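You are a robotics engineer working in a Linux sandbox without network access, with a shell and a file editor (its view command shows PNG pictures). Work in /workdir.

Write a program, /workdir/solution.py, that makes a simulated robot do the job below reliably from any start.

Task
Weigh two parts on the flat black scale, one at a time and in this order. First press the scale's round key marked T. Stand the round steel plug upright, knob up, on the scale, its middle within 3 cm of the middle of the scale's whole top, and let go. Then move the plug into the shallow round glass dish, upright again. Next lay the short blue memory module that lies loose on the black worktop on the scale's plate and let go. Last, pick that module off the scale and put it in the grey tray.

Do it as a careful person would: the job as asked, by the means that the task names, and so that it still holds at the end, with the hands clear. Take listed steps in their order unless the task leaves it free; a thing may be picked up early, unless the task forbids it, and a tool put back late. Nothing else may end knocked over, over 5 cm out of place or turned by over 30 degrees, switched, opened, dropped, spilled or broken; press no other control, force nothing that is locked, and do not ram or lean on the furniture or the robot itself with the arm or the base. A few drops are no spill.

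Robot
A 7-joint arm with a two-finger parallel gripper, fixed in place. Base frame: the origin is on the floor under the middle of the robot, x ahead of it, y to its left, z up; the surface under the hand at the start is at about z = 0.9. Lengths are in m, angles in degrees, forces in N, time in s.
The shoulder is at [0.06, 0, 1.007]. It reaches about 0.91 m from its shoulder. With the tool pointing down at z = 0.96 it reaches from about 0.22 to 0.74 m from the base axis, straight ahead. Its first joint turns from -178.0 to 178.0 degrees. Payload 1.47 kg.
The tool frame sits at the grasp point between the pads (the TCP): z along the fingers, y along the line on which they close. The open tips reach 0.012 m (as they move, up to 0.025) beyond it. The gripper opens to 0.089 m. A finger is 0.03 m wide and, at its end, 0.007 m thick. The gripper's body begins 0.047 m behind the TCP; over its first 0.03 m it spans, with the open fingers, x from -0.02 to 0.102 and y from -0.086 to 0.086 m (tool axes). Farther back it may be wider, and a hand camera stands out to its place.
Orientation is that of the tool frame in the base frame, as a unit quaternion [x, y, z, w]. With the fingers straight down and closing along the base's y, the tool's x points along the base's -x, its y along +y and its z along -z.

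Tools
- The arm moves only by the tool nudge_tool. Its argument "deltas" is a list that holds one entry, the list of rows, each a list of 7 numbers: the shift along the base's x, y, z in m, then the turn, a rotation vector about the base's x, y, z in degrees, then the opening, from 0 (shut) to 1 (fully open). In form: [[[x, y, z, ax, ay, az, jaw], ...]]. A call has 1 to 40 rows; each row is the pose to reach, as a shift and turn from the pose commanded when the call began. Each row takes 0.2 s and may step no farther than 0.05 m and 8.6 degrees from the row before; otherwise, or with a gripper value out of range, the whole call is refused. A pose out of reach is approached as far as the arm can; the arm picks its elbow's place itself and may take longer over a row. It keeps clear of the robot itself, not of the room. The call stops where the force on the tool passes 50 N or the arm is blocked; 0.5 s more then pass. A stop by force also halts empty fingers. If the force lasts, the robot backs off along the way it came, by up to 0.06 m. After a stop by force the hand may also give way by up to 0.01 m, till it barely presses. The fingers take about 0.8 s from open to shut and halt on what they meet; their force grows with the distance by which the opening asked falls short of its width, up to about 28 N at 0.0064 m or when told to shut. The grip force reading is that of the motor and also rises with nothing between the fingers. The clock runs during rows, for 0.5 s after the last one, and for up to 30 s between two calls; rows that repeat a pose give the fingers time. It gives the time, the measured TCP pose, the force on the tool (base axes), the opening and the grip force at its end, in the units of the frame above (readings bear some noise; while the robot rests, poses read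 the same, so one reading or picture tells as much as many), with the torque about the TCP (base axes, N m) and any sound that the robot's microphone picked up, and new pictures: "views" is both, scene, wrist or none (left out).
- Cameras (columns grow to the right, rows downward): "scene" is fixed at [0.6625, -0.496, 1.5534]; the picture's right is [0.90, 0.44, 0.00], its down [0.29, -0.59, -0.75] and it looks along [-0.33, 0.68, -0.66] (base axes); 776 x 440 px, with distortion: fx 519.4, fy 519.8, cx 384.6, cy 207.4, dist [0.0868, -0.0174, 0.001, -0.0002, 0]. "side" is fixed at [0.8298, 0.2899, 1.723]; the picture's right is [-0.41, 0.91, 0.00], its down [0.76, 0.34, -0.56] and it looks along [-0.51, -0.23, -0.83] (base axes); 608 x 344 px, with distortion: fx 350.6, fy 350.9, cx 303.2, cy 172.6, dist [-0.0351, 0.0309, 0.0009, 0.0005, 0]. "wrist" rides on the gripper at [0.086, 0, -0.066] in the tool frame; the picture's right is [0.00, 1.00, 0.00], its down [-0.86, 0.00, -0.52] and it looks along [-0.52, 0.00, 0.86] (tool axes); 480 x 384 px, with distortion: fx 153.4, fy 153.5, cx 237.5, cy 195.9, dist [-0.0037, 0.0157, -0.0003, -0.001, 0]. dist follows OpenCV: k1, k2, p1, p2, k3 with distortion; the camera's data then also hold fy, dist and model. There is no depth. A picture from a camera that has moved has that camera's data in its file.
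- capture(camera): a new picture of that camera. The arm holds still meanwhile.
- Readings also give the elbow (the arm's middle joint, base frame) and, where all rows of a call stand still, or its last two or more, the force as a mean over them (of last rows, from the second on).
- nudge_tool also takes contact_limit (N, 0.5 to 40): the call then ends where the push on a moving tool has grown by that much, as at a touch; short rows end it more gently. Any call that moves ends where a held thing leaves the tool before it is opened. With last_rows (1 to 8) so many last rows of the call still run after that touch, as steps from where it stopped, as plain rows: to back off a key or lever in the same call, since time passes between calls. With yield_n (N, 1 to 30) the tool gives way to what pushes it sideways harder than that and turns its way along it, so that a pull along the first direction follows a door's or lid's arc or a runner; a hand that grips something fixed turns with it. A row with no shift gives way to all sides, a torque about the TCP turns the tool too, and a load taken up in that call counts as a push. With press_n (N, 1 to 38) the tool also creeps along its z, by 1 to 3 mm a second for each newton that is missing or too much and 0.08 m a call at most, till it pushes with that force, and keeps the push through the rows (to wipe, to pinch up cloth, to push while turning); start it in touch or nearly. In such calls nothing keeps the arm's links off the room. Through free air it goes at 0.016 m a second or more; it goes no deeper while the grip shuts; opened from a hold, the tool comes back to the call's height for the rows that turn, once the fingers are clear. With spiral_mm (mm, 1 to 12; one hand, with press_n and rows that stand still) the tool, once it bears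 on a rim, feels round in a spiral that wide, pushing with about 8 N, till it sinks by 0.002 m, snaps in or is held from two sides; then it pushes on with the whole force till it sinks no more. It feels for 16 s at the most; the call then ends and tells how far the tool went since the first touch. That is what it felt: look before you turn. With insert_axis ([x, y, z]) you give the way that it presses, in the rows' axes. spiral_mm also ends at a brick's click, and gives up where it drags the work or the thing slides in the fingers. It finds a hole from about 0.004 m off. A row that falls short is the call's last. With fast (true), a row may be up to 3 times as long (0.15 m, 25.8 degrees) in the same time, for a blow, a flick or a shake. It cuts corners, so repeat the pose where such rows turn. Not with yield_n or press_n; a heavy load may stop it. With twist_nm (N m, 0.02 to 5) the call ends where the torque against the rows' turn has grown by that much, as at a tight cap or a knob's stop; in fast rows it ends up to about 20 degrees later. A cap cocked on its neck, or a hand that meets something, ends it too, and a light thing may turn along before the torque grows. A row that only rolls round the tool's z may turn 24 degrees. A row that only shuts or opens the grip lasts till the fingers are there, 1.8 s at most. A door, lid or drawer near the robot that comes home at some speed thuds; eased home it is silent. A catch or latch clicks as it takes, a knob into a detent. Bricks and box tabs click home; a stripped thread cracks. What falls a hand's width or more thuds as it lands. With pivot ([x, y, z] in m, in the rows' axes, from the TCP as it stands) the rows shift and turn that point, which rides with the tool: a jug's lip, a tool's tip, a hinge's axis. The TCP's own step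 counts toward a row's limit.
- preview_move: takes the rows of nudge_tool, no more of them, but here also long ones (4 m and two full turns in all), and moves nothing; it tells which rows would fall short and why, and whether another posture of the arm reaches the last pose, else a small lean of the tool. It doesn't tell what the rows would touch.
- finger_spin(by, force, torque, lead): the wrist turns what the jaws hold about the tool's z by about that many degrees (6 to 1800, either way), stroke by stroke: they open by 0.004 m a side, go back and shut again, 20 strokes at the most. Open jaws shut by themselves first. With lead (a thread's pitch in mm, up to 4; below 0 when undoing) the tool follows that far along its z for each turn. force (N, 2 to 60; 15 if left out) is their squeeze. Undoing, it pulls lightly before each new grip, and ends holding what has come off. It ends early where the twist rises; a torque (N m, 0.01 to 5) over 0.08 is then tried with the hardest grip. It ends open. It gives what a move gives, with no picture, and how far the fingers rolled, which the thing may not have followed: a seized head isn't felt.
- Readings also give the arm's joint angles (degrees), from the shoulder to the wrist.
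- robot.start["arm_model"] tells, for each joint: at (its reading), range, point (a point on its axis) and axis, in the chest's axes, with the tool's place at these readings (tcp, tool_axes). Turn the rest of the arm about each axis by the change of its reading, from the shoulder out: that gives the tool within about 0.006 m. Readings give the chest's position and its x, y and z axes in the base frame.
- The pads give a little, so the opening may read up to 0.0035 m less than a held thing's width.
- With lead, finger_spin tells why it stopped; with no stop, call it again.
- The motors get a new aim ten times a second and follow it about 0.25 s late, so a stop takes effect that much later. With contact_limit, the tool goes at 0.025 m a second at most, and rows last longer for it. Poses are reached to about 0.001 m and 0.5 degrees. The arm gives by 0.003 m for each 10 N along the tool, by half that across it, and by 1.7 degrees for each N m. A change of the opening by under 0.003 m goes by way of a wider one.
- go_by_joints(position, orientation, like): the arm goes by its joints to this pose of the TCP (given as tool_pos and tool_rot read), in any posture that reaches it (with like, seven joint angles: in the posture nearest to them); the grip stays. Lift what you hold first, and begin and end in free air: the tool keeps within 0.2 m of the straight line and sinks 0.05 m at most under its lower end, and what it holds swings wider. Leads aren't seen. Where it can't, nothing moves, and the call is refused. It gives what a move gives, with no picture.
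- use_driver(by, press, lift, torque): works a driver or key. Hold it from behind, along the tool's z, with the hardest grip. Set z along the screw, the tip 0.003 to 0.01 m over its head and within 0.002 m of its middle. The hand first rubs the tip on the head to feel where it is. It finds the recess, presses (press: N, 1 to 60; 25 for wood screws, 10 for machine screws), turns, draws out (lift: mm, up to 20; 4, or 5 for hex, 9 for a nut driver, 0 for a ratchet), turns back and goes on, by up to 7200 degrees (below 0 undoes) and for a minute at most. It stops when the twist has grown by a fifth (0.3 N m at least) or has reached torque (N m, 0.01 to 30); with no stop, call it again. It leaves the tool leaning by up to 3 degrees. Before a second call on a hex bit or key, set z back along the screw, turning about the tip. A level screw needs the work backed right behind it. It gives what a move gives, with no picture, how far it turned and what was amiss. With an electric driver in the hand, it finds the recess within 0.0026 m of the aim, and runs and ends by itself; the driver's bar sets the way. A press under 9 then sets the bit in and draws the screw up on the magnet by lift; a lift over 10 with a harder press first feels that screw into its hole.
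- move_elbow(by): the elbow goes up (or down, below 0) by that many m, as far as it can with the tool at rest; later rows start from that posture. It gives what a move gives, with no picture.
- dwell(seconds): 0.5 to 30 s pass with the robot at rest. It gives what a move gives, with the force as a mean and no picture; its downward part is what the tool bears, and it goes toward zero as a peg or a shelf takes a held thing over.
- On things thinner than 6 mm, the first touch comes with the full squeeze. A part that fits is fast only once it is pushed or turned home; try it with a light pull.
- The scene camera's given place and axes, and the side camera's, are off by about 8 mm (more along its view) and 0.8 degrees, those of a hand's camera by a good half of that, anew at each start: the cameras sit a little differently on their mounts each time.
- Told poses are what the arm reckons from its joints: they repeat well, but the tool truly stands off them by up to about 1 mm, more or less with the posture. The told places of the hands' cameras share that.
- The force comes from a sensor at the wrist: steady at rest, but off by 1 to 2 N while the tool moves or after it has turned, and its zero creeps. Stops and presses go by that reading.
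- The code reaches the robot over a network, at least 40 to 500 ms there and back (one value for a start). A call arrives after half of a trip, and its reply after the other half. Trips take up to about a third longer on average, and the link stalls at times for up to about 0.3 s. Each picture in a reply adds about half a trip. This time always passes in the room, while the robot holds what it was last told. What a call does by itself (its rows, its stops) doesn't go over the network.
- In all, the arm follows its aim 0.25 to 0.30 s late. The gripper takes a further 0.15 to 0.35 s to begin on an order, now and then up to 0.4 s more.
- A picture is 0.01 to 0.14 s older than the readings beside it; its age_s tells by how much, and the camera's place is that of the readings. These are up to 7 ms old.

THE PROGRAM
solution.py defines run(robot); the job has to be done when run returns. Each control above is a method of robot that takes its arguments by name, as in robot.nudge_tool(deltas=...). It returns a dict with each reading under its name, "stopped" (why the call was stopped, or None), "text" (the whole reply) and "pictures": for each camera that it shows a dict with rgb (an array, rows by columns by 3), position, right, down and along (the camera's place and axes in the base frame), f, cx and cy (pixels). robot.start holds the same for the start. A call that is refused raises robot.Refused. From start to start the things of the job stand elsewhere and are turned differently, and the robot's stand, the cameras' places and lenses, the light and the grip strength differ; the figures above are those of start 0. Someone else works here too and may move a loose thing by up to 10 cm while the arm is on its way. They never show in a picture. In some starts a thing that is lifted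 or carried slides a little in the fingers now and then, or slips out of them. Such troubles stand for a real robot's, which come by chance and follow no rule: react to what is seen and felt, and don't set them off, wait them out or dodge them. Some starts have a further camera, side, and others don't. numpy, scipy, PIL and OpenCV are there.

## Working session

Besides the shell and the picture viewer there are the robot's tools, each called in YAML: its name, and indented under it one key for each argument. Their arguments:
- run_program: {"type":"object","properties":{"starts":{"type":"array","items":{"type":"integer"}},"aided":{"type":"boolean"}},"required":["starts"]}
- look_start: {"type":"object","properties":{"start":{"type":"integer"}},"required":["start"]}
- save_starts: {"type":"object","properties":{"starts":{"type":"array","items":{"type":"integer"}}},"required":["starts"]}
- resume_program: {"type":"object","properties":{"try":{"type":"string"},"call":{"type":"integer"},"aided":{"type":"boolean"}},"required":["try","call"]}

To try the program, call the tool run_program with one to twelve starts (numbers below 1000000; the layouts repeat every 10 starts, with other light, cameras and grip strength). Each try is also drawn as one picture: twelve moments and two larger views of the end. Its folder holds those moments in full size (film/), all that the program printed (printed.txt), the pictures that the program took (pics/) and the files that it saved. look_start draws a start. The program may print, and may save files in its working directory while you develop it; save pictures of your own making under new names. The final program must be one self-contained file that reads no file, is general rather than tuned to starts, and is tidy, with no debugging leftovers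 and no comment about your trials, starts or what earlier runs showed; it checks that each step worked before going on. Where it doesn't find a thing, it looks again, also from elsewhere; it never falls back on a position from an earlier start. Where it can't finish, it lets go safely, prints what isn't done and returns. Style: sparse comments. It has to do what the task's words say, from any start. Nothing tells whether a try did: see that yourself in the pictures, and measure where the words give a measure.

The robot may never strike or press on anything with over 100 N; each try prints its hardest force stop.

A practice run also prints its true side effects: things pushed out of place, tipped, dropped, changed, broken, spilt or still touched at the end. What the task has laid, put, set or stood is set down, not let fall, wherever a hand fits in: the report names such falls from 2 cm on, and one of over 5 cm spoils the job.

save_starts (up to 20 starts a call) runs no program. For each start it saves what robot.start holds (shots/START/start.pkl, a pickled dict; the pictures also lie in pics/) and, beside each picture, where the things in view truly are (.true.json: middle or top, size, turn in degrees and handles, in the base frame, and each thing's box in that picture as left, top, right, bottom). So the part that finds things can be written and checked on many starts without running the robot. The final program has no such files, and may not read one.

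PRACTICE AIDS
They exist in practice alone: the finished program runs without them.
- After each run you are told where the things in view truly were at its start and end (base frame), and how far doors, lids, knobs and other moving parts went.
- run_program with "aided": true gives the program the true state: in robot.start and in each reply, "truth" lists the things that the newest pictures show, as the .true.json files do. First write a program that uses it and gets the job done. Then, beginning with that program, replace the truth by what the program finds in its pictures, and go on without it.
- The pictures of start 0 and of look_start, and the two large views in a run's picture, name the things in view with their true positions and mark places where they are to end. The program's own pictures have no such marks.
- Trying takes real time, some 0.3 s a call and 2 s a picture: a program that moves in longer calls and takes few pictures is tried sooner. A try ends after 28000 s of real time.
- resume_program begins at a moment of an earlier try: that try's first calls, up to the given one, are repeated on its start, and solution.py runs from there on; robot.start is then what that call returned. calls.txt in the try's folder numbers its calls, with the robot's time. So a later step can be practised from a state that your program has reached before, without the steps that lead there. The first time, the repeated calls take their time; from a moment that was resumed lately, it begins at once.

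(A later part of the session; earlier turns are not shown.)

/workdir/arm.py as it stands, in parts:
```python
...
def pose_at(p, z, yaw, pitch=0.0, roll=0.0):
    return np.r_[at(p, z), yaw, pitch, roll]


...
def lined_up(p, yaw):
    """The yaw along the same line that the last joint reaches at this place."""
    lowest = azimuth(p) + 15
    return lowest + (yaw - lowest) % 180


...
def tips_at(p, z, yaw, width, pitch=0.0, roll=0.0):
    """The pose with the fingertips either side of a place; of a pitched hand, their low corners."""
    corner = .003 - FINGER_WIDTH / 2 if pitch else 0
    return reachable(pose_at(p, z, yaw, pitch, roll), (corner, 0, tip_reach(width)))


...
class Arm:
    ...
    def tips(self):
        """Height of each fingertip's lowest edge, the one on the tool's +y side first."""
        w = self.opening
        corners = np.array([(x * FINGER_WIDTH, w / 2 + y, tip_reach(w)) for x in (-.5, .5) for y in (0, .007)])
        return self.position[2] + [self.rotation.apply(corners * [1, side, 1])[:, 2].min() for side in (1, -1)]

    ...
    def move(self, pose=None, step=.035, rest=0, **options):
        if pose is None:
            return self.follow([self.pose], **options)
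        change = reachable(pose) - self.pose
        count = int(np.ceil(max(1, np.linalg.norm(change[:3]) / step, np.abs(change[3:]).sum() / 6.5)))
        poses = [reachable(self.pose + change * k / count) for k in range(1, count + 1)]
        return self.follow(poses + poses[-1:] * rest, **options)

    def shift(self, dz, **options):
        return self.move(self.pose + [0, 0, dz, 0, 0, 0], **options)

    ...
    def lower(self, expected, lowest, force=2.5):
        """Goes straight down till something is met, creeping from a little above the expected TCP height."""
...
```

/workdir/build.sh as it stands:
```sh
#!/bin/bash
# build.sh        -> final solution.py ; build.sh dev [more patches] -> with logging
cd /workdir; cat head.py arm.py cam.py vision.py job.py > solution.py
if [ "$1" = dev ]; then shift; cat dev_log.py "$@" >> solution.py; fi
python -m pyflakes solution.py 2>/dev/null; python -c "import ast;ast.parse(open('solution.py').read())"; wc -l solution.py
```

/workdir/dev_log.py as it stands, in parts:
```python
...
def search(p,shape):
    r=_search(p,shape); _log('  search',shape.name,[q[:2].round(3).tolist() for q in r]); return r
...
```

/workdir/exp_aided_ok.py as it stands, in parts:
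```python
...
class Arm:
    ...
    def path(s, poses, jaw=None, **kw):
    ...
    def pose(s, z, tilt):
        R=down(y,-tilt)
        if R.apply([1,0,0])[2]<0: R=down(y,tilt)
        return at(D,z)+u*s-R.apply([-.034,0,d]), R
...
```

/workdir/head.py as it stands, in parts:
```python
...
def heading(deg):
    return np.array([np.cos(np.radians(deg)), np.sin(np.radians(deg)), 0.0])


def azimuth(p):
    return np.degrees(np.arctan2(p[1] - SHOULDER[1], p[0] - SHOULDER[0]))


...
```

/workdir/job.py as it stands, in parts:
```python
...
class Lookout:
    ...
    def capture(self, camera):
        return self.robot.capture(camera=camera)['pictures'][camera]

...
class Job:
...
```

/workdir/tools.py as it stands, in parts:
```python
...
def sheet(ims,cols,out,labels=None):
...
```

run_program:
  starts: [0,3,4,5,6,7,8,9]
  aided: true

```text
start 0: the program ran to its end; ended at 608 s after 265 calls; force stops 0; side effects: none; picture: runs/016_start0/film.png
truly, at the start (base frame, m): bench scale tare button middle [0.579, -0.135, 0.919], slid to -0.0 (shut 0.0, open 0.002); plug middle [0.38, 0.026, 0.913], turned -108.0 degrees; bench scale pan top [0.614, -0.023, 0.918], turned -45.0 degrees; glass dish middle [0.362, 0.291, 0.907], turned 13.0 degrees; laptop memory module middle [0.596, 0.233, 0.905], turned 117.0 degrees; laptop tray middle [0.476, 0.162, 0.916], turned 146.0 degrees; white vent plug middle [0.46, 0.53, 1.014], turned -45.0 degrees; white vent plug middle [0.502, 0.5, 1.034], turned -45.0 degrees; blue ported cap middle [0.513, 0.501, 0.976], turned -45.0 degrees; blue ported cap middle [0.469, 0.54, 0.966], turned -45.0 degrees; memory module middle [0.422, 0.48, 0.933], turned -71.0 degrees; bluish PTFE tubing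 middle [0.523, 0.547, 1.047]; memory module middle [0.394, 0.495, 0.919], turned -71.0 degrees; memory module middle [0.407, 0.491, 0.919], turned -71.0 degrees; memory module middle [0.432, 0.485, 0.92], turned -71.0 degrees; slotted board rack middle [0.418, 0.493, 0.915], turned -71.0 degrees
truly, at the end (base frame, m): bench scale tare button middle [0.578, -0.138, 0.919], slid to -0.0 (shut 0.0, open 0.002); plug middle [0.38, 0.026, 0.913], turned -108.0 degrees; bench scale pan top [0.615, -0.026, 0.918], turned -46.0 degrees; glass dish middle [0.362, 0.291, 0.907], turned 13.0 degrees; laptop memory module middle [0.567, 0.08, 0.902], turned 24.0 degrees; laptop tray middle [0.472, 0.165, 0.916], turned 146.0 degrees; laptop memory module middle [0.513, 0.16, 0.905], turned 153.0 degrees; bench scale middle [0.602, -0.038, 0.909], turned -46.0 degrees; memory module middle [0.591, 0.254, 0.902], turned -54.0 degrees; memory module middle [0.599, 0.297, 0.901], turned -54.0 degrees; thick silicone tubing middle [0.688, 0.308, 0.969]; pump cord middle [0.813, 0.146, 0.918]; thick silicone tubing middle [0.761, 0.294, 1.023]; white tube clamp middle [0.72, 0.339, 0.988], turned to -0.0 degrees (shut 0.0, open 60.0); thin PTFE tubing middle [0.572, 0.393, 0.972]; thick silicone tubing middle [0.631, 0.386, 0.937]
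truly, parts that move: bench scale tare button slides from 0 (shut) to 2 (open) mm: -0 at the start, -0 to -0 on the way, -0 at the end; white tube clamp turns from 0 (shut) to 60 (open) degrees: -0 at the start, -0 to -0 on the way, -0 at the end; tube clamp catch slides from 0 (shut) to 5 (open) mm: -0 at the start, -0 to -0 on the way, -0 at the end; pump power switch turns from -14 (shut) to 14 (open) degrees: 14 at the start, 14 to 14 on the way, 14 at the end; max key slides from 0 (shut) to 2 (open) mm: -0 at the start, -0 to -0 on the way, -0 at the end
weigh_module there was no room for the fingers beside the module

start 3: the program ran to its end; ended at 328 s after 150 calls; force stops 0; side effects: none; picture: runs/016_start3/film.png
truly, at the start (base frame, m): bench scale tare button middle [0.65, -0.064, 0.919], slid to -0.0 (shut 0.0, open 0.002); plug middle [0.501, 0.059, 0.913], turned -129.0 degrees; bench scale pan top [0.684, 0.048, 0.918], turned -45.0 degrees; glass dish middle [0.334, 0.26, 0.907], turned -64.0 degrees; laptop memory module middle [0.666, 0.304, 0.905], turned 117.0 degrees; laptop tray middle [0.516, 0.219, 0.916], turned -45.0 degrees; laptop memory module middle [0.478, 0.231, 0.905], turned -38.0 degrees; bench scale middle [0.672, 0.036, 0.909], turned -45.0 degrees
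truly, at the end (base frame, m): bench scale tare button middle [0.65, -0.064, 0.919], slid to -0.0 (shut 0.0, open 0.002); plug middle [0.501, 0.059, 0.913], turned -129.0 degrees; bench scale pan top [0.684, 0.048, 0.918], turned -45.0 degrees; glass dish middle [0.334, 0.26, 0.907], turned -64.0 degrees; laptop memory module middle [0.57, 0.188, 0.919], turned 80.0 degrees; laptop tray middle [0.516, 0.219, 0.916], turned -45.0 degrees; bench scale middle [0.672, 0.036, 0.909], turned -45.0 degrees; laptop memory module middle [0.478, 0.231, 0.905], turned -38.0 degrees; pump plug middle [0.873, -0.084, 1.07], turned -45.0 degrees
truly, parts that move: bench scale tare button slides from 0 (shut) to 2 (open) mm: -0 at the start, -0 to -0 on the way, -0 at the end; white tube clamp turns from 0 (shut) to 60 (open) degrees: -0 at the start, -0 to -0 on the way, -0 at the end; tube clamp catch slides from 0 (shut) to 5 (open) mm: -0 at the start, -0 to -0 on the way, -0 at the end; max key slides from 0 (shut) to 2 (open) mm: -0 at the start, -0 to -0 on the way, -0 at the end; pump speed dial turns from 0 (shut) to 270 (open) degrees: 129.6 at the start, 129.6 to 129.6 on the way, 129.6 at the end
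store_module the module was not found

start 4: the program ran to its end; ended at 709 s after 334 calls; force stops 0; side effects: none; picture: runs/016_start4/film.png
truly, at the start (base frame, m): bench scale tare button middle [0.615, -0.17, 0.919], slid to -0.0 (shut 0.0, open 0.002); plug middle [0.418, -0.019, 0.913], turned 57.0 degrees; bench scale pan top [0.649, -0.058, 0.918], turned -45.0 degrees; glass dish middle [0.268, 0.231, 0.907], turned -164.0 degrees; laptop memory module middle [0.631, 0.198, 0.905], turned 117.0 degrees; laptop tray middle [0.496, 0.127, 0.916], turned -26.0 degrees; laptop memory module middle [0.455, 0.126, 0.905], turned -19.0 degrees; memory module middle [0.63, 0.221, 0.902], turned -54.0 degrees; luer collar middle [0.647, 0.372, 1.136], turned -46.0 degrees; memory module middle [0.634, 0.262, 0.901], turned -54.0 degrees; flow cell middle [0.563, 0.383, 0.943], turned -66.0 degrees; bench scale middle [0.636, -0.07, 0.909], turned -45.0 degrees; thick silicone tubing middle [0.638, 0.39, 1.087]; memory module middle [0.458, 0.445, 0.933], turned -71.0 degrees; white vent plug middle [0.537, 0.464, 1.034], turned -45.0 degrees; thin PTFE tubing middle [0.717, 0.337, 1.154]
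truly, at the end (base frame, m): 
truly, parts that move: bench scale tare button slides from 0 (shut) to 2 (open) mm: -0 at the start, -0 to -0 on the way, -0 at the end; white tube clamp turns from 0 (shut) to 60 (open) degrees: -0 at the start, -0 to -0 on the way, -0 at the end; tube clamp catch slides from 0 (shut) to 5 (open) mm: -0 at the start, -0 to -0 on the way, -0 at the end; run key slides from 0 (shut) to 2 (open) mm: -0 at the start, -0 to -0 on the way, -0 at the end; reverse key slides from 0 (shut) to 2 (open) mm: -0 at the start, -0 to -0 on the way, -0 at the end; pump power switch turns from -14 (shut) to 14 (open) degrees: 14 at the start, 14 to 14 on the way, 14 at the end
store_module there was no room for the fingers beside the module

start 5: the program ran to its end; ended at 536 s after 253 calls; force stops 0; side effects: none; picture: runs/016_start5/film.png
truly, at the start (base frame, m): bench scale tare button middle [0.579, -0.135, 0.919], slid to -0.0 (shut 0.0, open 0.002); plug middle [0.344, 0.025, 0.913], turned -91.0 degrees; bench scale pan top [0.614, -0.022, 0.918], turned -45.0 degrees; glass dish middle [0.237, 0.269, 0.907], turned 66.0 degrees; laptop memory module middle [0.596, 0.233, 0.905], turned 117.0 degrees; laptop tray middle [0.466, 0.142, 0.916], turned 107.0 degrees; bench scale middle [0.601, -0.035, 0.909], turned -45.0 degrees; laptop memory module middle [0.494, 0.114, 0.905], turned 114.0 degrees; pump plug middle [0.802, -0.155, 1.07], turned -45.0 degrees
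truly, at the end (base frame, m): bench scale tare button middle [0.579, -0.135, 0.919], slid to -0.0 (shut 0.0, open 0.002); plug middle [0.344, 0.025, 0.913], turned -91.0 degrees; bench scale pan top [0.614, -0.022, 0.918], turned -45.0 degrees; glass dish middle [0.237, 0.269, 0.907], turned 66.0 degrees; laptop memory module middle [0.454, 0.182, 0.906], turned -72.0 degrees; laptop tray middle [0.465, 0.143, 0.916], turned 107.0 degrees; laptop memory module middle [0.493, 0.115, 0.905], turned 114.0 degrees; memory module middle [0.591, 0.254, 0.902], turned -54.0 degrees; memory module middle [0.598, 0.297, 0.901], turned -54.0 degrees; thin PTFE tubing middle [0.572, 0.393, 0.972]; thick silicone tubing middle [0.688, 0.308, 0.969]; luer socket middle [0.605, 0.404, 1.048], turned -38.0 degrees; flow cell middle [0.527, 0.418, 0.943], turned -66.0 degrees; luer collar middle [0.607, 0.409, 1.056], turned -38.0 degrees; bench scale middle [0.601, -0.035, 0.909], turned -45.0 degrees; thick silicone tubing middle [0.631, 0.386, 0.937]
truly, parts that move: bench scale tare button slides from 0 (shut) to 2 (open) mm: -0 at the start, -0 to -0 on the way, -0 at the end; white tube clamp turns from 0 (shut) to 60 (open) degrees: -0 at the start, -0 to -0 on the way, -0 at the end; tube clamp catch slides from 0 (shut) to 5 (open) mm: -0 at the start, -0 to -0 on the way, -0 at the end; pump power switch turns from -14 (shut) to 14 (open) degrees: 14 at the start, 14 to 14 on the way, 14 at the end

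start 6: the program ran to its end; ended at 492 s after 223 calls; force stops 0; side effects: none; picture: runs/016_start6/film.png
truly, at the start (base frame, m): bench scale tare button middle [0.65, -0.064, 0.919], slid to -0.0 (shut 0.0, open 0.002); plug middle [0.429, 0.079, 0.913], turned 143.0 degrees; bench scale pan top [0.684, 0.048, 0.918], turned -45.0 degrees; glass dish middle [0.291, 0.235, 0.907], turned -8.0 degrees; laptop memory module middle [0.667, 0.303, 0.905], turned 117.0 degrees; laptop tray middle [0.516, 0.219, 0.916], turned -45.0 degrees; laptop memory module middle [0.478, 0.231, 0.905], turned -38.0 degrees; white vent plug middle [0.573, 0.57, 1.034], turned -45.0 degrees; memory module middle [0.493, 0.551, 0.933], turned -71.0 degrees; white vent plug middle [0.53, 0.601, 1.014], turned -45.0 degrees; bluish PTFE tubing middle [0.533, 0.625, 1.057]; memory module middle [0.465, 0.566, 0.919], turned -71.0 degrees; memory module middle [0.478, 0.562, 0.919], turned -71.0 degrees; thick silicone tubing middle [0.673, 0.496, 1.087]; blue ported cap middle [0.583, 0.571, 0.976], turned -45.0 degrees; flow cell middle [0.598, 0.489, 0.943], turned -67.0 degrees
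truly, at the end (base frame, m): bench scale tare button middle [0.65, -0.064, 0.919], slid to -0.0 (shut 0.0, open 0.002); plug middle [0.429, 0.079, 0.913], turned 143.0 degrees; bench scale pan top [0.684, 0.048, 0.918], turned -45.0 degrees; glass dish middle [0.291, 0.235, 0.907], turned -8.0 degrees; laptop memory module middle [0.546, 0.188, 0.906], turned -45.0 degrees; laptop tray middle [0.516, 0.219, 0.916], turned -45.0 degrees; laptop memory module middle [0.478, 0.231, 0.905], turned -38.0 degrees; memory module middle [0.663, 0.325, 0.902], turned -54.0 degrees; memory module middle [0.669, 0.367, 0.901], turned -54.0 degrees; thin PTFE tubing middle [0.643, 0.464, 0.972]; flow cell middle [0.598, 0.489, 0.943], turned -67.0 degrees; thick silicone tubing middle [0.758, 0.379, 0.969]; bench scale middle [0.672, 0.035, 0.909], turned -45.0 degrees; luer collar middle [0.712, 0.465, 1.007], turned -49.0 degrees; luer socket middle [0.715, 0.466, 1.016], turned -49.0 degrees; thick silicone tubing middle [0.701, 0.457, 0.937]
truly, parts that move: bench scale tare button slides from 0 (shut) to 2 (open) mm: -0 at the start, -0 to -0 on the way, -0 at the end; white tube clamp turns from 0 (shut) to 60 (open) degrees: -0 at the start, -0 to -0 on the way, -0 at the end; tube clamp catch slides from 0 (shut) to 5 (open) mm: -0 at the start, -0 to -0 on the way, -0 at the end; pump power switch turns from -14 (shut) to 14 (open) degrees: 14 at the start, 14 to 14 on the way, 14 at the end; max key slides from 0 (shut) to 2 (open) mm: -0 at the start, -0 to -0 on the way, -0 at the end; zero key slides from 0 (shut) to 2 (open) mm: -0 at the start, -0 to -0 on the way, -0 at the end

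start 7: the program ran to its end; ended at 482 s after 220 calls; force stops 0; side effects: none; picture: runs/016_start7/film.png
truly, at the start (base frame, m): bench scale tare button middle [0.614, -0.029, 0.919], slid to -0.0 (shut 0.0, open 0.002); plug middle [0.27, 0.231, 0.913], turned 132.0 degrees; bench scale pan top [0.649, 0.084, 0.918], turned -45.0 degrees; glass dish middle [0.389, 0.401, 0.907], turned 145.0 degrees; laptop memory module middle [0.631, 0.339, 0.905], turned 117.0 degrees; laptop tray middle [0.481, 0.255, 0.916], turned -45.0 degrees; laptop memory module middle [0.442, 0.267, 0.905], turned -38.0 degrees; memory module middle [0.458, 0.586, 0.933], turned -71.0 degrees; memory module middle [0.429, 0.601, 0.919], turned -71.0 degrees; memory module middle [0.442, 0.597, 0.919], turned -71.0 degrees; memory module middle [0.467, 0.591, 0.92], turned -71.0 degrees; flow cell middle [0.563, 0.524, 0.943], turned -66.0 degrees; slotted board rack middle [0.453, 0.6, 0.915], turned -71.0 degrees; white vent plug middle [0.537, 0.606, 1.034], turned -45.0 degrees; white vent plug middle [0.495, 0.636, 1.014], turned -45.0 degrees; bluish PTFE tubing middle [0.497, 0.66, 1.057]
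truly, at the end (base frame, m): bench scale tare button middle [0.614, -0.029, 0.919], slid to -0.0 (shut 0.0, open 0.002); plug middle [0.27, 0.231, 0.913], turned 132.0 degrees; bench scale pan top [0.649, 0.084, 0.918], turned -45.0 degrees; glass dish middle [0.389, 0.401, 0.907], turned 145.0 degrees; laptop memory module middle [0.514, 0.225, 0.906], turned 135.0 degrees; laptop tray middle [0.48, 0.255, 0.916], turned -45.0 degrees; laptop memory module middle [0.442, 0.267, 0.905], turned -38.0 degrees; memory module middle [0.624, 0.36, 0.901], turned -56.0 degrees; memory module middle [0.634, 0.403, 0.901], turned -54.0 degrees; thin PTFE tubing middle [0.607, 0.499, 0.972]; flow cell middle [0.563, 0.524, 0.943], turned -66.0 degrees; luer socket middle [0.64, 0.51, 1.048], turned -38.0 degrees; luer collar middle [0.642, 0.515, 1.056], turned -38.0 degrees; thick silicone tubing middle [0.723, 0.414, 0.969]; bench scale middle [0.636, 0.071, 0.909], turned -45.0 degrees; luer collar middle [0.676, 0.5, 1.007], turned -49.0 degrees
truly, parts that move: bench scale tare button slides from 0 (shut) to 2 (open) mm: -0 at the start, -0 to -0 on the way, -0 at the end; white tube clamp turns from 0 (shut) to 60 (open) degrees: -0 at the start, -0 to -0 on the way, -0 at the end; pump rotor turns from 0 (shut) to 360 (open) degrees: -0 at the start, -0 to -0 on the way, -0 at the end; tube clamp catch slides from 0 (shut) to 5 (open) mm: -0 at the start, -0 to -0 on the way, -0 at the end; max key slides from 0 (shut) to 2 (open) mm: -0 at the start, -0 to -0 on the way, -0 at the end

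start 8: the program ran to its end; ended at 515 s after 248 calls; force stops 0; side effects: none; picture: runs/016_start8/film.png
truly, at the start (base frame, m): bench scale tare button middle [0.685, -0.1, 0.919], slid to -0.0 (shut 0.0, open 0.002); plug middle [0.485, 0.049, 0.913], turned -34.0 degrees; bench scale pan top [0.72, 0.013, 0.918], turned -45.0 degrees; glass dish middle [0.251, 0.292, 0.907], turned -13.0 degrees; laptop memory module middle [0.702, 0.268, 0.905], turned 117.0 degrees; laptop tray middle [0.523, 0.214, 0.916], turned -40.0 degrees; bench scale middle [0.707, 0.0, 0.909], turned -45.0 degrees
truly, at the end (base frame, m): bench scale tare button middle [0.685, -0.1, 0.919], slid to -0.0 (shut 0.0, open 0.002); plug middle [0.485, 0.049, 0.913], turned -34.0 degrees; bench scale pan top [0.72, 0.013, 0.918], turned -45.0 degrees; glass dish middle [0.251, 0.292, 0.907], turned -13.0 degrees; laptop memory module middle [0.55, 0.188, 0.906], turned -40.0 degrees; laptop tray middle [0.523, 0.214, 0.916], turned -40.0 degrees; laptop memory module middle [0.483, 0.223, 0.905], turned -33.0 degrees; memory module middle [0.697, 0.289, 0.901], turned -54.0 degrees; memory module middle [0.705, 0.332, 0.901], turned -54.0 degrees; thin PTFE tubing middle [0.678, 0.428, 0.972]; flow cell middle [0.634, 0.453, 0.943], turned -67.0 degrees; luer socket middle [0.711, 0.439, 1.048], turned -39.0 degrees; memory module middle [0.529, 0.515, 0.933], turned -71.0 degrees; thick silicone tubing middle [0.709, 0.461, 1.087]; luer collar middle [0.747, 0.429, 1.007], turned -49.0 degrees; memory module middle [0.538, 0.52, 0.92], turned -71.0 degrees
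truly, parts that move: bench scale tare button slides from 0 (shut) to 2 (open) mm: -0 at the start, -0 to -0 on the way, -0 at the end; white tube clamp turns from 0 (shut) to 60 (open) degrees: -0 at the start, -0 to -0 on the way, -0 at the end; tube clamp catch slides from 0 (shut) to 5 (open) mm: -0 at the start, -0 to -0 on the way, -0 at the end; run key slides from 0 (shut) to 2 (open) mm: -0 at the start, -0 to -0 on the way, -0 at the end; pump power switch turns from -14 (shut) to 14 (open) degrees: 14 at the start, 14 to 14 on the way, 14 at the end

start 9: the program ran to its end; ended at 506 s after 223 calls; force stops 0; side effects: none; picture: runs/016_start9/film.png
truly, at the start (base frame, m): bench scale tare button middle [0.579, -0.135, 0.919], slid to -0.0 (shut 0.0, open 0.002); plug middle [0.338, 0.03, 0.913], turned 30.0 degrees; bench scale pan top [0.614, -0.022, 0.918], turned -45.0 degrees; glass dish middle [0.137, 0.232, 0.907], turned 40.0 degrees; laptop memory module middle [0.596, 0.233, 0.905], turned 117.0 degrees; laptop tray middle [0.445, 0.149, 0.916], turned -45.0 degrees; laptop memory module middle [0.407, 0.161, 0.905], turned -38.0 degrees; bench scale middle [0.601, -0.035, 0.909], turned -45.0 degrees; memory module middle [0.594, 0.256, 0.902], turned -54.0 degrees; pump plug middle [0.802, -0.155, 1.07], turned -45.0 degrees
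truly, at the end (base frame, m): bench scale tare button middle [0.579, -0.135, 0.919], slid to -0.0 (shut 0.0, open 0.002); plug middle [0.338, 0.03, 0.913], turned 30.0 degrees; bench scale pan top [0.614, -0.022, 0.918], turned -45.0 degrees; glass dish middle [0.137, 0.232, 0.907], turned 40.0 degrees; laptop memory module middle [0.471, 0.121, 0.906], turned -45.0 degrees; laptop tray middle [0.445, 0.149, 0.916], turned -45.0 degrees; laptop memory module middle [0.407, 0.161, 0.905], turned -38.0 degrees; memory module middle [0.591, 0.254, 0.902], turned -54.0 degrees; memory module middle [0.599, 0.297, 0.901], turned -54.0 degrees; thin PTFE tubing middle [0.572, 0.393, 0.972]; flow cell middle [0.527, 0.418, 0.943], turned -66.0 degrees; luer collar middle [0.607, 0.409, 1.056], turned -38.0 degrees; thick silicone tubing middle [0.688, 0.308, 0.969]; bench scale middle [0.601, -0.035, 0.909], turned -45.0 degrees; luer collar middle [0.641, 0.394, 1.007], turned -49.0 degrees; thick silicone tubing middle [0.603, 0.425, 1.087]
truly, parts that move: bench scale tare button slides from 0 (shut) to 2 (open) mm: -0 at the start, -0 to -0 on the way, -0 at the end; white tube clamp turns from 0 (shut) to 60 (open) degrees: -0 at the start, -0 to -0 on the way, -0 at the end; pump rotor turns from 0 (shut) to 360 (open) degrees: -0 at the start, -0 to -0 on the way, -0 at the end; tube clamp catch slides from 0 (shut) to 5 (open) mm: -0 at the start, -0 to -0 on the way, -0 at the end
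SLIP [0.5299 0.0737 0.9672]
```

```bash
cd /workdir
cat > ev.sh <<'E'
#!/bin/bash
# ev.sh RUN [starts]: one line per pick
cd /workdir; python - "$@" <<'PY'
import sys,re,glob
pre=sys.argv[1]; only=sys.argv[2:]
for f in sorted(glob.glob(f'runs/{pre}_start*/log.txt')):
    s=f.split('start')[1].split('/')[0]
    if only and s not in only: continue
    out=[]; last=''
    for l in open(f):
        m=re.search(r'find module \[(.*?)\] y(-?\d+) s(-?[\d.]+) d\d+ ?(.*)',l)
        if m: last=f"b{float(m[1].split()[2]):.3f} s{m[3]} {m[4]}"
        if 'GRIP' in l: out.append(f"\n  {l.split()[0]} {last} {' '.join(l.split()[2:])}")
        if 'MISS' in l: out.append(' X:'+' '.join(l.split()[2:6]))
        if 'DROP' in l: out.append(' drop')
        if 'SLIP' in l: out.append(' SLIP')
        if 'FAIL' in l: out.append(' FAIL')
    print(s,''.join(out))
PY
E
chmod +x ev.sh; ./ev.sh 016
```

```text
0 
  [58] b0.902 s0.53 err 0.7 z0.905 t2 sides 0 0 117 drop
  [107] b0.902 s0.58 err 1.4 z0.902 t0 ends -90 0.007 312
  [172] b0.902 s0.60 err 0.9 z0.902 t0 sides 0 0.026 46 X:the fingers did not
  [213] b0.902 s0.61 err 1.4 z0.902 t0 ends -90 0 316
  [277] b0.902 s0.62 err 1.0 z0.902 t0 ends 90 0.007 136 X:the fingers did not
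  [322] b0.902 s0.55 err 1.0 z0.902 t0 sides 0 0.014 47 X:there was no room
  [358] b0.902 s0.54 err 1.0 z0.902 t0 ends 90 0 137 X:there was no room
  [399] b0.902 s0.53 err 1.0 z0.902 t0 sides 0 0 47 X:there was no room
  [434] b0.902 s0.54 err 1.0 z0.902 t0 ends -90 -0.007 317 drop
  [500] b0.902 s0.56 err 2.7 z0.911 t20 sides 0 0.026 201 X:there was no room
  [537] b0.902 s0.54 err 1.1 z0.902 t0 ends -90 0 294 X:there was no room
  [582] b0.902 s0.54 err 1.1 z0.902 t0 sides 0 -0.014 24 X:there was no room FAIL
3 
  [56] b0.902 s0.50 err 1.6 z0.905 t2 sides 0 0 116 drop
  [104] b0.902 s0.54 err 0.2 z0.904 t5 sides 0 0.026 100 drop
  [152] b0.902 s0.56 err 0.7 z0.902 t0 sides 0 -0.014 115
  [211] b0.918 s0.64 err 1.3 z0.920 t0 sides 0 0 84 drop FAIL
4 
  [57] b0.902 s0.55 err 0.7 z0.905 t2 sides 0 0 116 drop
  [105] b0.902 s0.37 err 0.1 z0.906 t7 ends 90 0 183 drop
  [160] b0.902 s0.59 err 0.9 z0.904 t4 sides 0 0.014 58 X:the fingers did not
  [202] b0.902 s0.58 err 1.0 z0.904 t4 ends 90 0 143
  [261] b0.918 s0.70 err 0.7 z0.920 t0 sides 0 0 165 drop
  [307] b0.902 s0.55 err 1.2 z0.902 t180 ends -90 0.007 334 X:the fingers did not
  [358] b0.902 s0.60  sides 0 0.014 64 X:there was no room
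  [391] b0.902 s0.61  ends -90 0 334 X:there was no room
  [439] b0.902 s0.61  sides 0 0.026 64 X:there was no room
  [472] b0.902 s0.62  ends 90 0.007 154 X:there was no room
  [508] b0.902 s0.61  sides 0 0 64 X:there was no room
  [541] b0.902 s0.60  ends -90 -0.007 334 X:there was no room
  [588] b0.902 s0.61  ends 90 0 154 X:there was no room
  [623] b0.902 s0.61  sides 0 -0.014 64 X:there was no room
  [654] b0.902 s0.61  sides 0 -0.026 63 X:there was no room
  [684] b0.902 s0.61  ends 90 -0.007 154 X:there was no room FAIL
5 
  [54] b0.902 s0.54 err 0.5 z0.905 t2 sides 0 0 117 drop
  [102] b0.902 s0.59 err 0.9 z0.902 t0 sides 0 0.014 93 X:the fingers did not
  [142] b0.902 s0.59 err 1.3 z0.902 t0 sides 0 0.026 94 X:the fingers did not
  [184] b0.902 s0.58 err 0.6 z0.902 t0 ends 90 0 184 X:there was no room
  [226] b0.902 s0.58 err 1.1 z0.902 t0 sides 0 0 93 drop
  [274] b0.918 s0.63 err 0.5 z0.920 t0 sides 0 0 59
  [330] b0.918 s0.66 err 0.6 z0.920 t0 sides 0 0 78 drop
  [374] b0.926 s0.39 err 2.2 z0.934 t0 ends 90 0 225 drop
  [429] b0.902 s0.42 err 1.5 z0.911 t41 ends -90 -0.007 315 drop
  [488] b0.918 s0.66 err 0.1 z0.920 t0 sides 0 0 97
6 
  [60] b0.902 s0.54 err 2.0 z0.905 t2 sides 0 0 116 drop
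  [115] b0.910 s0.57 err 2.8 z0.912 t16 sides 0 0.014 78 drop
  [171] b0.918 s0.70 err 1.0 z0.920 t0 sides 0 0 55
  [232] b0.918 s0.68 err 2.1 z0.920 t0 sides 0 0 84 drop
  [278] b0.902 s0.65 err 1.7 z0.902 t0 ends -90 0 329 drop
  [340] b0.918 s0.67 err 1.7 z0.920 t0 sides 0 0 120 drop
  [386] b0.918 s0.69 err 0.9 z0.920 t0 sides 0 0 123
  [441] b0.918 s0.68 err 0.8 z0.920 t0 sides 0 0 84
7 
  [59] b0.902 s0.51 err 0.5 z0.905 t2 sides 0 0 116 drop
  [110] b0.902 s0.57 err 0.7 z0.905 t0 sides 0 0 111 drop
  [163] b0.902 s0.58 err 0.8 z0.905 t1 sides 0 0 92
  [226] b0.918 s0.68 err 0.4 z0.920 t0 sides 0 0 88 drop
  [274] b0.910 s0.52 err 2.1 z0.912 t17 sides 0 0 143 drop
  [324] b0.918 s0.68 err 0.9 z0.920 t0 sides 0 0 109 drop
  [371] b0.926 s0.56 err 0.8 z0.927 t12 sides 0 0 157
  [428] b0.918 s0.67 err 0.8 z0.920 t0 sides 0 0 88
8 
  [54] b0.902 s0.51 err 1.0 z0.905 t2 sides 0 0 116 drop
  [105] b0.902 s0.60 err 1.2 z0.904 t7 sides 0 0 123 drop
  [153] b0.910 s0.56 err 2.0 z0.913 t18 sides 0 0 101
  [215] b0.918 s0.60 err 0.5 z0.920 t0 sides 0 0 82 drop
  [258] b0.902 s0.57 err 1.0 z0.902 t0 ends -90 -0.007 117 drop
  [307] b0.918 s0.64 err 0.7 z0.920 t0 sides 0 0 172
  [363] b0.918 s0.60 err 0.8 z0.920 t0 sides 0 0 81 drop
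  [407] b0.902 s0.57 err 0.8 z0.902 t0 sides 0 -0.014 68
  [464] b0.918 s0.60 err 0.8 z0.920 t0 sides 0 0 81
9 
  [60] b0.902 s0.53 err 1.0 z0.905 t2 sides 0 0 116 drop
  [113] b0.902 s0.62 err 1.1 z0.904 t3 sides 0 0.026 78 drop
  [169] b0.918 s0.65 err 1.2 z0.920 t0 sides 0 0 77
  [231] b0.918 s0.65 err 0.7 z0.920 t0 sides 0 0 78 drop
  [279] b0.902 s0.66 err 1.0 z0.902 t0 ends -90 0 326 drop
  [344] b0.918 s0.68 err 0.9 z0.920 t0 sides 0 0 163 SLIP
  [392] b0.910 s0.47 err 0.7 z0.918 t30 sides 0 0 134
  [453] b0.918 s0.66 err 0.5 z0.920 t0 sides 0 0 77
```

```bash
cd /workdir && f(){ grep -v "find scale\|find tray\|find display\|grasp 0.0$" runs/016_start$1/log.txt | sed 's/stop stopped in row [0-9]*: the force *//' | awk -v a=$2 -v b=$3 '{t=substr($1,2)+0} t>=a && t<=b' | grep -v "find module" | cut -c1-125; echo; }; f 0 107 345; f 4 307 430; f 5 102 245
```

```text
[107]   GRIP ends -90 0.007 312
[123]     [0.5989, 0.1051, 0.9282, 311.9659, 19.9692, 4.7803] tips [0.903  0.9096]
[131]     [0.5958, 0.1028, 0.924, 311.5607, 19.933, -4.4696] tips [0.9053 0.8991]
[137]     [0.5968, 0.104, 0.9233, 311.9697, 19.956, -2.3561] tips [0.9031 0.8999]
[140]     grasp 0.0384
[172]   GRIP sides 0 0.026 46
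[182]     [0.6142, 0.131, 0.9323, 45.7293, -0.1341, 10.0176] tips [0.9028 0.9106]
[189]     [0.6207, 0.1237, 0.9322, 45.8381, 0.1692, -9.9087] tips [0.9104 0.9028]
[194]     [0.6171, 0.1277, 0.9285, 45.3893, -0.0884, -0.2113] tips [0.9032 0.903 ]
[196] MISS the fingers did not close on it None [0.6171 0.1278 0.9284] 0.0
[213]   GRIP ends -90 0 316
[230]     [0.5957, 0.1144, 0.928, 315.7858, 19.9992, 5.0597] tips [0.9026 0.9095]
[237]     [0.5945, 0.1123, 0.9243, 315.6772, 19.8456, -4.7781] tips [0.9058 0.8992]
[243]     [0.5953, 0.1122, 0.9236, 315.6851, 20.3646, -2.0564] tips [0.9032 0.9003]
[247]     grasp 0.0413
[277]   GRIP ends 90 0.007 136
[286]     [0.5983, 0.1082, 0.9324, 135.6797, 20.1345, 5.0126] tips [0.907  0.9139]
[294]     [0.6011, 0.1109, 0.928, 135.8131, 19.7855, -4.9551] tips [0.9095 0.9027]
[300]     [0.5995, 0.1091, 0.9265, 135.4422, 19.9521, -2.5537] tips [0.9064 0.9029]
[303] MISS the fingers did not close on it None [0.6    0.1097 0.9309] 0.0
[322]   GRIP sides 0 0.014 47
[331]     [0.5942, 0.109, 0.9382, 47.3634, 0.0092, 10.0222] tips [0.9087 0.9166]
[335]     [0.6026, 0.103, 0.9459, 47.2299, 0.2, -9.8536] tips [0.9241 0.9165]
[341]     [0.5973, 0.1065, 0.9426, 47.1793, -0.3478, -0.2234] tips [0.9173 0.9171]
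[341] MISS there was no room for the fingers beside the module stopped in row 15: the force on the tool changed by as much as

[307]   GRIP ends -90 0.007 334
[326]     [0.5854, 0.037, 0.9241, 333.9576, 20.0082, 5.1495] tips [0.8986 0.9057]
[331]     [0.5832, 0.0341, 0.9254, 333.9038, 19.6669, -4.7185] tips [0.9067 0.9003]
[335]     [0.5852, 0.0358, 0.9258, 333.896, 20.3869, 0.8323] tips [0.9034 0.9045]
[337] MISS the fingers did not close on it None [0.5866 0.0356 0.9305] 0.0
[358]   GRIP sides 0 0.014 64
[364]     [0.5758, 0.0303, 0.9598, 64.5928, -0.2421, 9.9281] tips [0.9303 0.9381]
[373]     [0.5833, 0.0267, 0.9513, 64.1624, 0.0598, -10.059] tips [0.9297 0.9218]
[379]     [0.5792, 0.029, 0.9558, 63.7556, -0.0237, -0.2552] tips [0.9306 0.9304]
[379] MISS there was no room for the fingers beside the module stopped in row 15: the force on the tool changed by as much as
[391]   GRIP ends -90 0 334
[405]     [0.5692, 0.0202, 0.9467, 333.6457, 20.3097, 5.4001] tips [0.9211 0.9286]
[413]     [0.5677, 0.0179, 0.9389, 334.0861, 19.9605, -5.039] tips [0.9206 0.9136]
[418]     [0.5682, 0.0186, 0.9429, 334.3481, 19.6301, -0.1368] tips [0.9215 0.9213]
[418] MISS there was no room for the fingers beside the module stopped in row 13: the force on the tool changed by as much as

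[102]   GRIP sides 0 0.014 93
[113]     [0.5759, 0.1362, 0.9282, 92.6701, 0.1517, 9.9745] tips [0.8987 0.9065]
[117]     [0.5852, 0.1376, 0.9322, 92.781, 0.1678, -9.8276] tips [0.9105 0.9028]
[123]     [0.5785, 0.1359, 0.9261, 93.0846, -0.0355, 4.7053] tips [0.8987 0.9024]
[125] MISS the fingers did not close on it None [0.5789 0.1361 0.9277] 0.0
[142]   GRIP sides 0 0.026 94
[153]     [0.5763, 0.1489, 0.9282, 93.5807, -0.0101, 10.0662] tips [0.8987 0.9066]
[158]     [0.5844, 0.1486, 0.932, 93.6395, -0.2259, -9.648] tips [0.9101 0.9026]
[165]     [0.5783, 0.1484, 0.9267, 93.5611, 0.2197, 4.4545] tips [0.8994 0.9029]
[166] MISS the fingers did not close on it None [0.5783 0.1484 0.9276] 0.0
[184]   GRIP ends 90 0 184
[192]     [0.5872, 0.1213, 0.9377, 183.6779, 19.7534, 4.9448] tips [0.9126 0.9194]
[200]     [0.5883, 0.1241, 0.9298, 183.6484, 20.024, -4.8348] tips [0.9114 0.9047]
[206]     [0.5872, 0.1227, 0.9337, 183.9017, 20.0449, -0.3405] tips [0.9124 0.9119]
[206] MISS there was no room for the fingers beside the module stopped in row 14: the force on the tool changed by as much as
[226]   GRIP sides 0 0 93
[237]     [0.5776, 0.1209, 0.9282, 92.6123, -0.0954, 10.0681] tips [0.8987 0.9066]
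[243]     [0.5868, 0.1222, 0.9285, 92.6913, 0.0922, -9.8995] tips [0.9067 0.8991]
```

```bash
cd /workdir && cat > pk.py <<'E'
import sys,re,glob,cv2,numpy as np,os
from tools import *
# pk.py out run:time ... -> the wrist picture taken last before that robot time
def pic(run,t):
    calls=[(int(l.split()[0]),float(l.split()[1])) for l in open(f'runs/{run}/calls.txt') if l[0].isdigit()]
    ps=sorted(glob.glob(f'runs/{run}/pics/*_wrist.png')); T={}
    import json
    lines=[l for l in open(f'runs/{run}/log.txt') if ' find ' in l]
    return ps,lines
ims=[];L=[]
for a in sys.argv[2:]:
    run,t=a.split(':'); t=float(t)
    ps,lines=pic(run,t)
    # pictures and 'find' lines run in step from the end
    k=sum(1 for l in lines if float(l[1:l.index(']')])>t)
    p=ps[-1-k]
    ims.append(cv2.resize(cv2.imread(p)[20:230,120:360,::-1],None,fx=1.75,fy=1.75,interpolation=cv2.INTER_CUBIC)); L.append(a+' '+os.path.basename(p)[:3])
sheet(ims,3,sys.argv[1],L)
E
python pk.py v/f.png 016_start0:107 016_start0:172 016_start0:277 016_start0:582 016_start4:307 016_start4:358 016_start5:102 016_start5:226 016_start3:400
```

```text
(no output)
```

View /workdir/v/f.png

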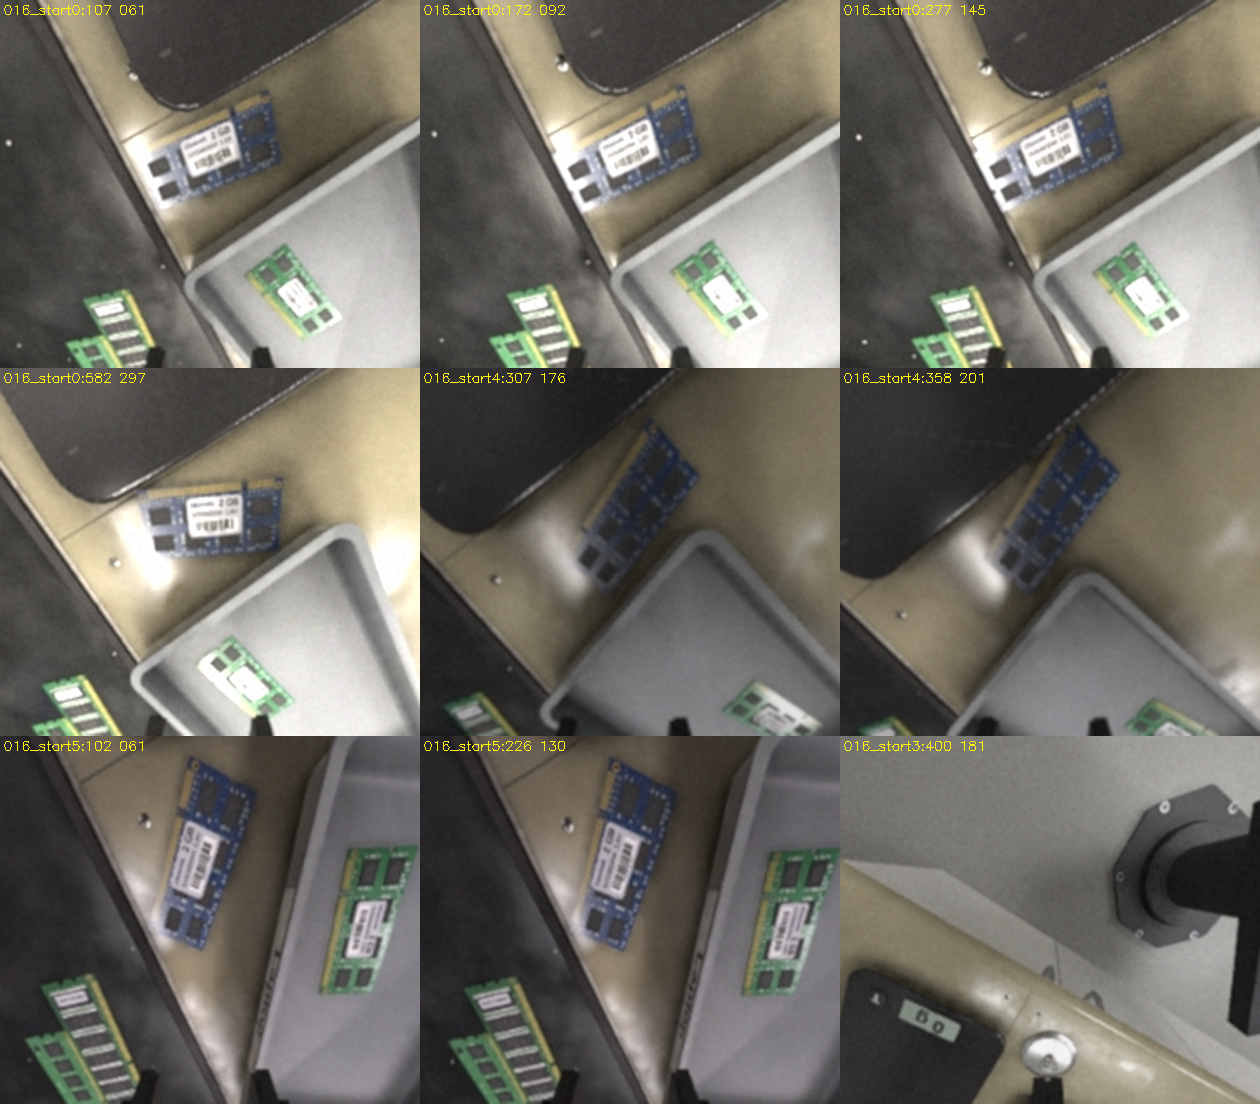

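```bash
cd /workdir
grep -n " 17[0-3]\.[0-9] s" runs/016_start0/calls.txt; grep "mount\|find module" runs/016_start0/log.txt | sed -n '1p;7,8p'; grep -A30 DROP runs/016_start3/log.txt | tail -22 | cut -c1-110
cat > dev_try.py <<'E'

def run(robot):
    job=Job(robot); _R[0]=job; arm=job.arm
    def mod():
        r=robot.capture(camera='wrist')
        return [(t['centre'],t['yaw']) for t in r.get('truth',[]) if t['name']=='laptop memory module' and t['size'][2]>.0025]
    c,yaw=mod()[0]; c=np.array(c); print(c,yaw)
    for extra in (.001,.003):
        y=lined_up(c,yaw+90)
        arm.move(tips_at(c,.945,y,0),width=0)
        h=arm.pose[2]-.042
        arm.lower(h,h-.008); print('tips',arm.tips())
        arm.shift(-extra); print(arm.reply['force'])
        d=-heading(yaw)*np.sign(heading(yaw)@heading(45))*.02
        print(arm.move(arm.pose+np.r_[d,0,0,0],step=.002,contact_limit=12),arm.reply['force'])
        arm.shift(.012,step=.004); arm.move(pose_at(c+.07*heading(azimuth(c)+100),.985,azimuth(c)+100))
        c,yaw=mod()[0]; c=np.array(c); print(c,yaw)
E
./build.sh dev dev_try.py
```

```text
69:69 170.4 s nudge_tool
70:70 171.5 s nudge_tool
[38]   mount [-0.00034, -0.00145, -0.00678, -0.00497, -0.00073, -0.01204] 0.16
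[172]   find module [0.599 0.109 0.902] y46 s0.60 d1 err 0.9 z0.902 t0
[209]   find module [0.599 0.108 0.903] y46 s0.53 d1 err 0.4 z0.902 t0
[200] STEP store_module
[204]   find tray [0.52  0.219 0.9  ] y135 s0.64 d0 err 4.0
[207]   find module [0.684 0.047 0.918] y84 s0.63 d0 err 0.8 z0.920 t0
[211]   find module [0.684 0.047 0.918] y84 s0.64 d1 err 1.3 z0.920 t0
[211]   GRIP sides 0 0 84
[221]     stop stopped in row 20: the force [0.6798, 0.0477, 0.9451, 83.4101, 0.0027, 9.8307] tips [0.9157 0.9
[227]     stop stopped in row 11: the force [0.6886, 0.0457, 0.9448, 83.3115, -0.1472, -10.0079] tips [0.9231 
[233]     stop stopped in row 16: the force [0.6844, 0.0472, 0.9412, 83.3531, 0.1044, -0.3997] tips [0.916  0.
[234]     grasp 0.03
[242] DROP [ 0.59   0.192  0.967 67.574  0.     0.656]
[248]   find tray [0.52  0.219 0.9  ] y135 s0.64 d0 err 4.0
[250]   find module [0.554 0.192 0.918] y80 s0.05 d36 err 16.7 z0.919 t90
[253]   find module [0.583 0.184 0.903] y260 s0.03 d9 err 13.7 z0.919 t90
[268]   search module [[0.58, 0.186]]
[276]   find module [0.555 0.196 0.918] y79 s0.07 d27 err 17.2 z0.919 t90
[279]   find module [0.577 0.184 0.903] y246 s0.00 d4 err 8.1 z0.919 t90
[294]   search module [[0.674, 0.236]]
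[301]   find module [0.572 0.186 0.918] y260 s0.35 d113 err 3.2 z0.919 t90
[304]   find module [0.556 0.194 0.918] y81 s0.06 d19 err 15.9 z0.919 t90
[307]   find module [0.568 0.188 0.903] y254 s0.06 d116 err 2.1 z0.919 t90
[321]   search module []
[328] FAIL store_module the module was not found
992 solution.py
```

resume_program:
  try: "016_start0"
  call: 70
  aided: true

```text
start 0: the program ran to its end; ended at 205 s after 17 calls; force stops 0; side effects: none; picture: runs/017_start0/film.png
truly, at the start (base frame, m): bench scale tare button middle [0.579, -0.135, 0.919], slid to -0.0 (shut 0.0, open 0.002); plug middle [0.38, 0.026, 0.913], turned -108.0 degrees; bench scale pan top [0.614, -0.023, 0.918], turned -45.0 degrees; glass dish middle [0.362, 0.291, 0.907], turned 13.0 degrees; laptop memory module middle [0.596, 0.233, 0.905], turned 117.0 degrees; laptop tray middle [0.476, 0.162, 0.916], turned 146.0 degrees; white vent plug middle [0.46, 0.53, 1.014], turned -45.0 degrees; white vent plug middle [0.502, 0.5, 1.034], turned -45.0 degrees; blue ported cap middle [0.513, 0.501, 0.976], turned -45.0 degrees; blue ported cap middle [0.469, 0.54, 0.966], turned -45.0 degrees; memory module middle [0.422, 0.48, 0.933], turned -71.0 degrees; bluish PTFE tubing middle [0.523, 0.547, 1.047]; memory module middle [0.394, 0.495, 0.919], turned -71.0 degrees; memory module middle [0.407, 0.491, 0.919], turned -71.0 degrees; memory module middle [0.432, 0.485, 0.92], turned -71.0 degrees; slotted board rack middle [0.418, 0.493, 0.915], turned -71.0 degrees
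truly, at the end (base frame, m): bench scale tare button middle [0.579, -0.137, 0.919], slid to -0.0 (shut 0.0, open 0.002); plug middle [0.38, 0.026, 0.913], turned -108.0 degrees; bench scale pan top [0.614, -0.025, 0.918], turned -45.0 degrees; glass dish middle [0.362, 0.291, 0.907], turned 13.0 degrees; laptop memory module middle [0.575, 0.084, 0.902], turned 45.0 degrees; laptop tray middle [0.473, 0.167, 0.916], turned 147.0 degrees; laptop memory module middle [0.514, 0.162, 0.905], turned 154.0 degrees; memory module middle [0.591, 0.254, 0.902], turned -54.0 degrees; memory module middle [0.599, 0.297, 0.901], turned -54.0 degrees; thick silicone tubing middle [0.688, 0.308, 0.969]; bench scale middle [0.601, -0.038, 0.909], turned -45.0 degrees; white tube clamp middle [0.72, 0.339, 0.988], turned to -0.0 degrees (shut 0.0, open 60.0); thick silicone tubing middle [0.631, 0.386, 0.937]; thick silicone tubing middle [0.761, 0.294, 1.023]; pump cord middle [0.813, 0.146, 0.918]; flow cell middle [0.527, 0.418, 0.943], turned -67.0 degrees
truly, parts that move: bench scale tare button slides from 0 (shut) to 2 (open) mm: -0 at the start, -0 to -0 on the way, -0 at the end; white tube clamp turns from 0 (shut) to 60 (open) degrees: -0 at the start, -0 to -0 on the way, -0 at the end; tube clamp catch slides from 0 (shut) to 5 (open) mm: -0 at the start, -0 to -0 on the way, -0 at the end; pump power switch turns from -14 (shut) to 14 (open) degrees: 14 at the start, 14 to 14 on the way, 14 at the end; max key slides from 0 (shut) to 2 (open) mm: -0 at the start, -0 to -0 on the way, -0 at the end
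[0.599 0.108 0.902] 45.0
tips [0.90196698 0.90197237]
[-0.1, 0.1, 2.1]
True [0.6, 1.2, 2.7]
[0.588 0.097 0.902] 45.0
tips [0.90186697 0.90187232]
[-1.8, -0.2, 4.7]
True [0.7, 1.5, 4.2]
[0.575 0.084 0.902] 45.0
```

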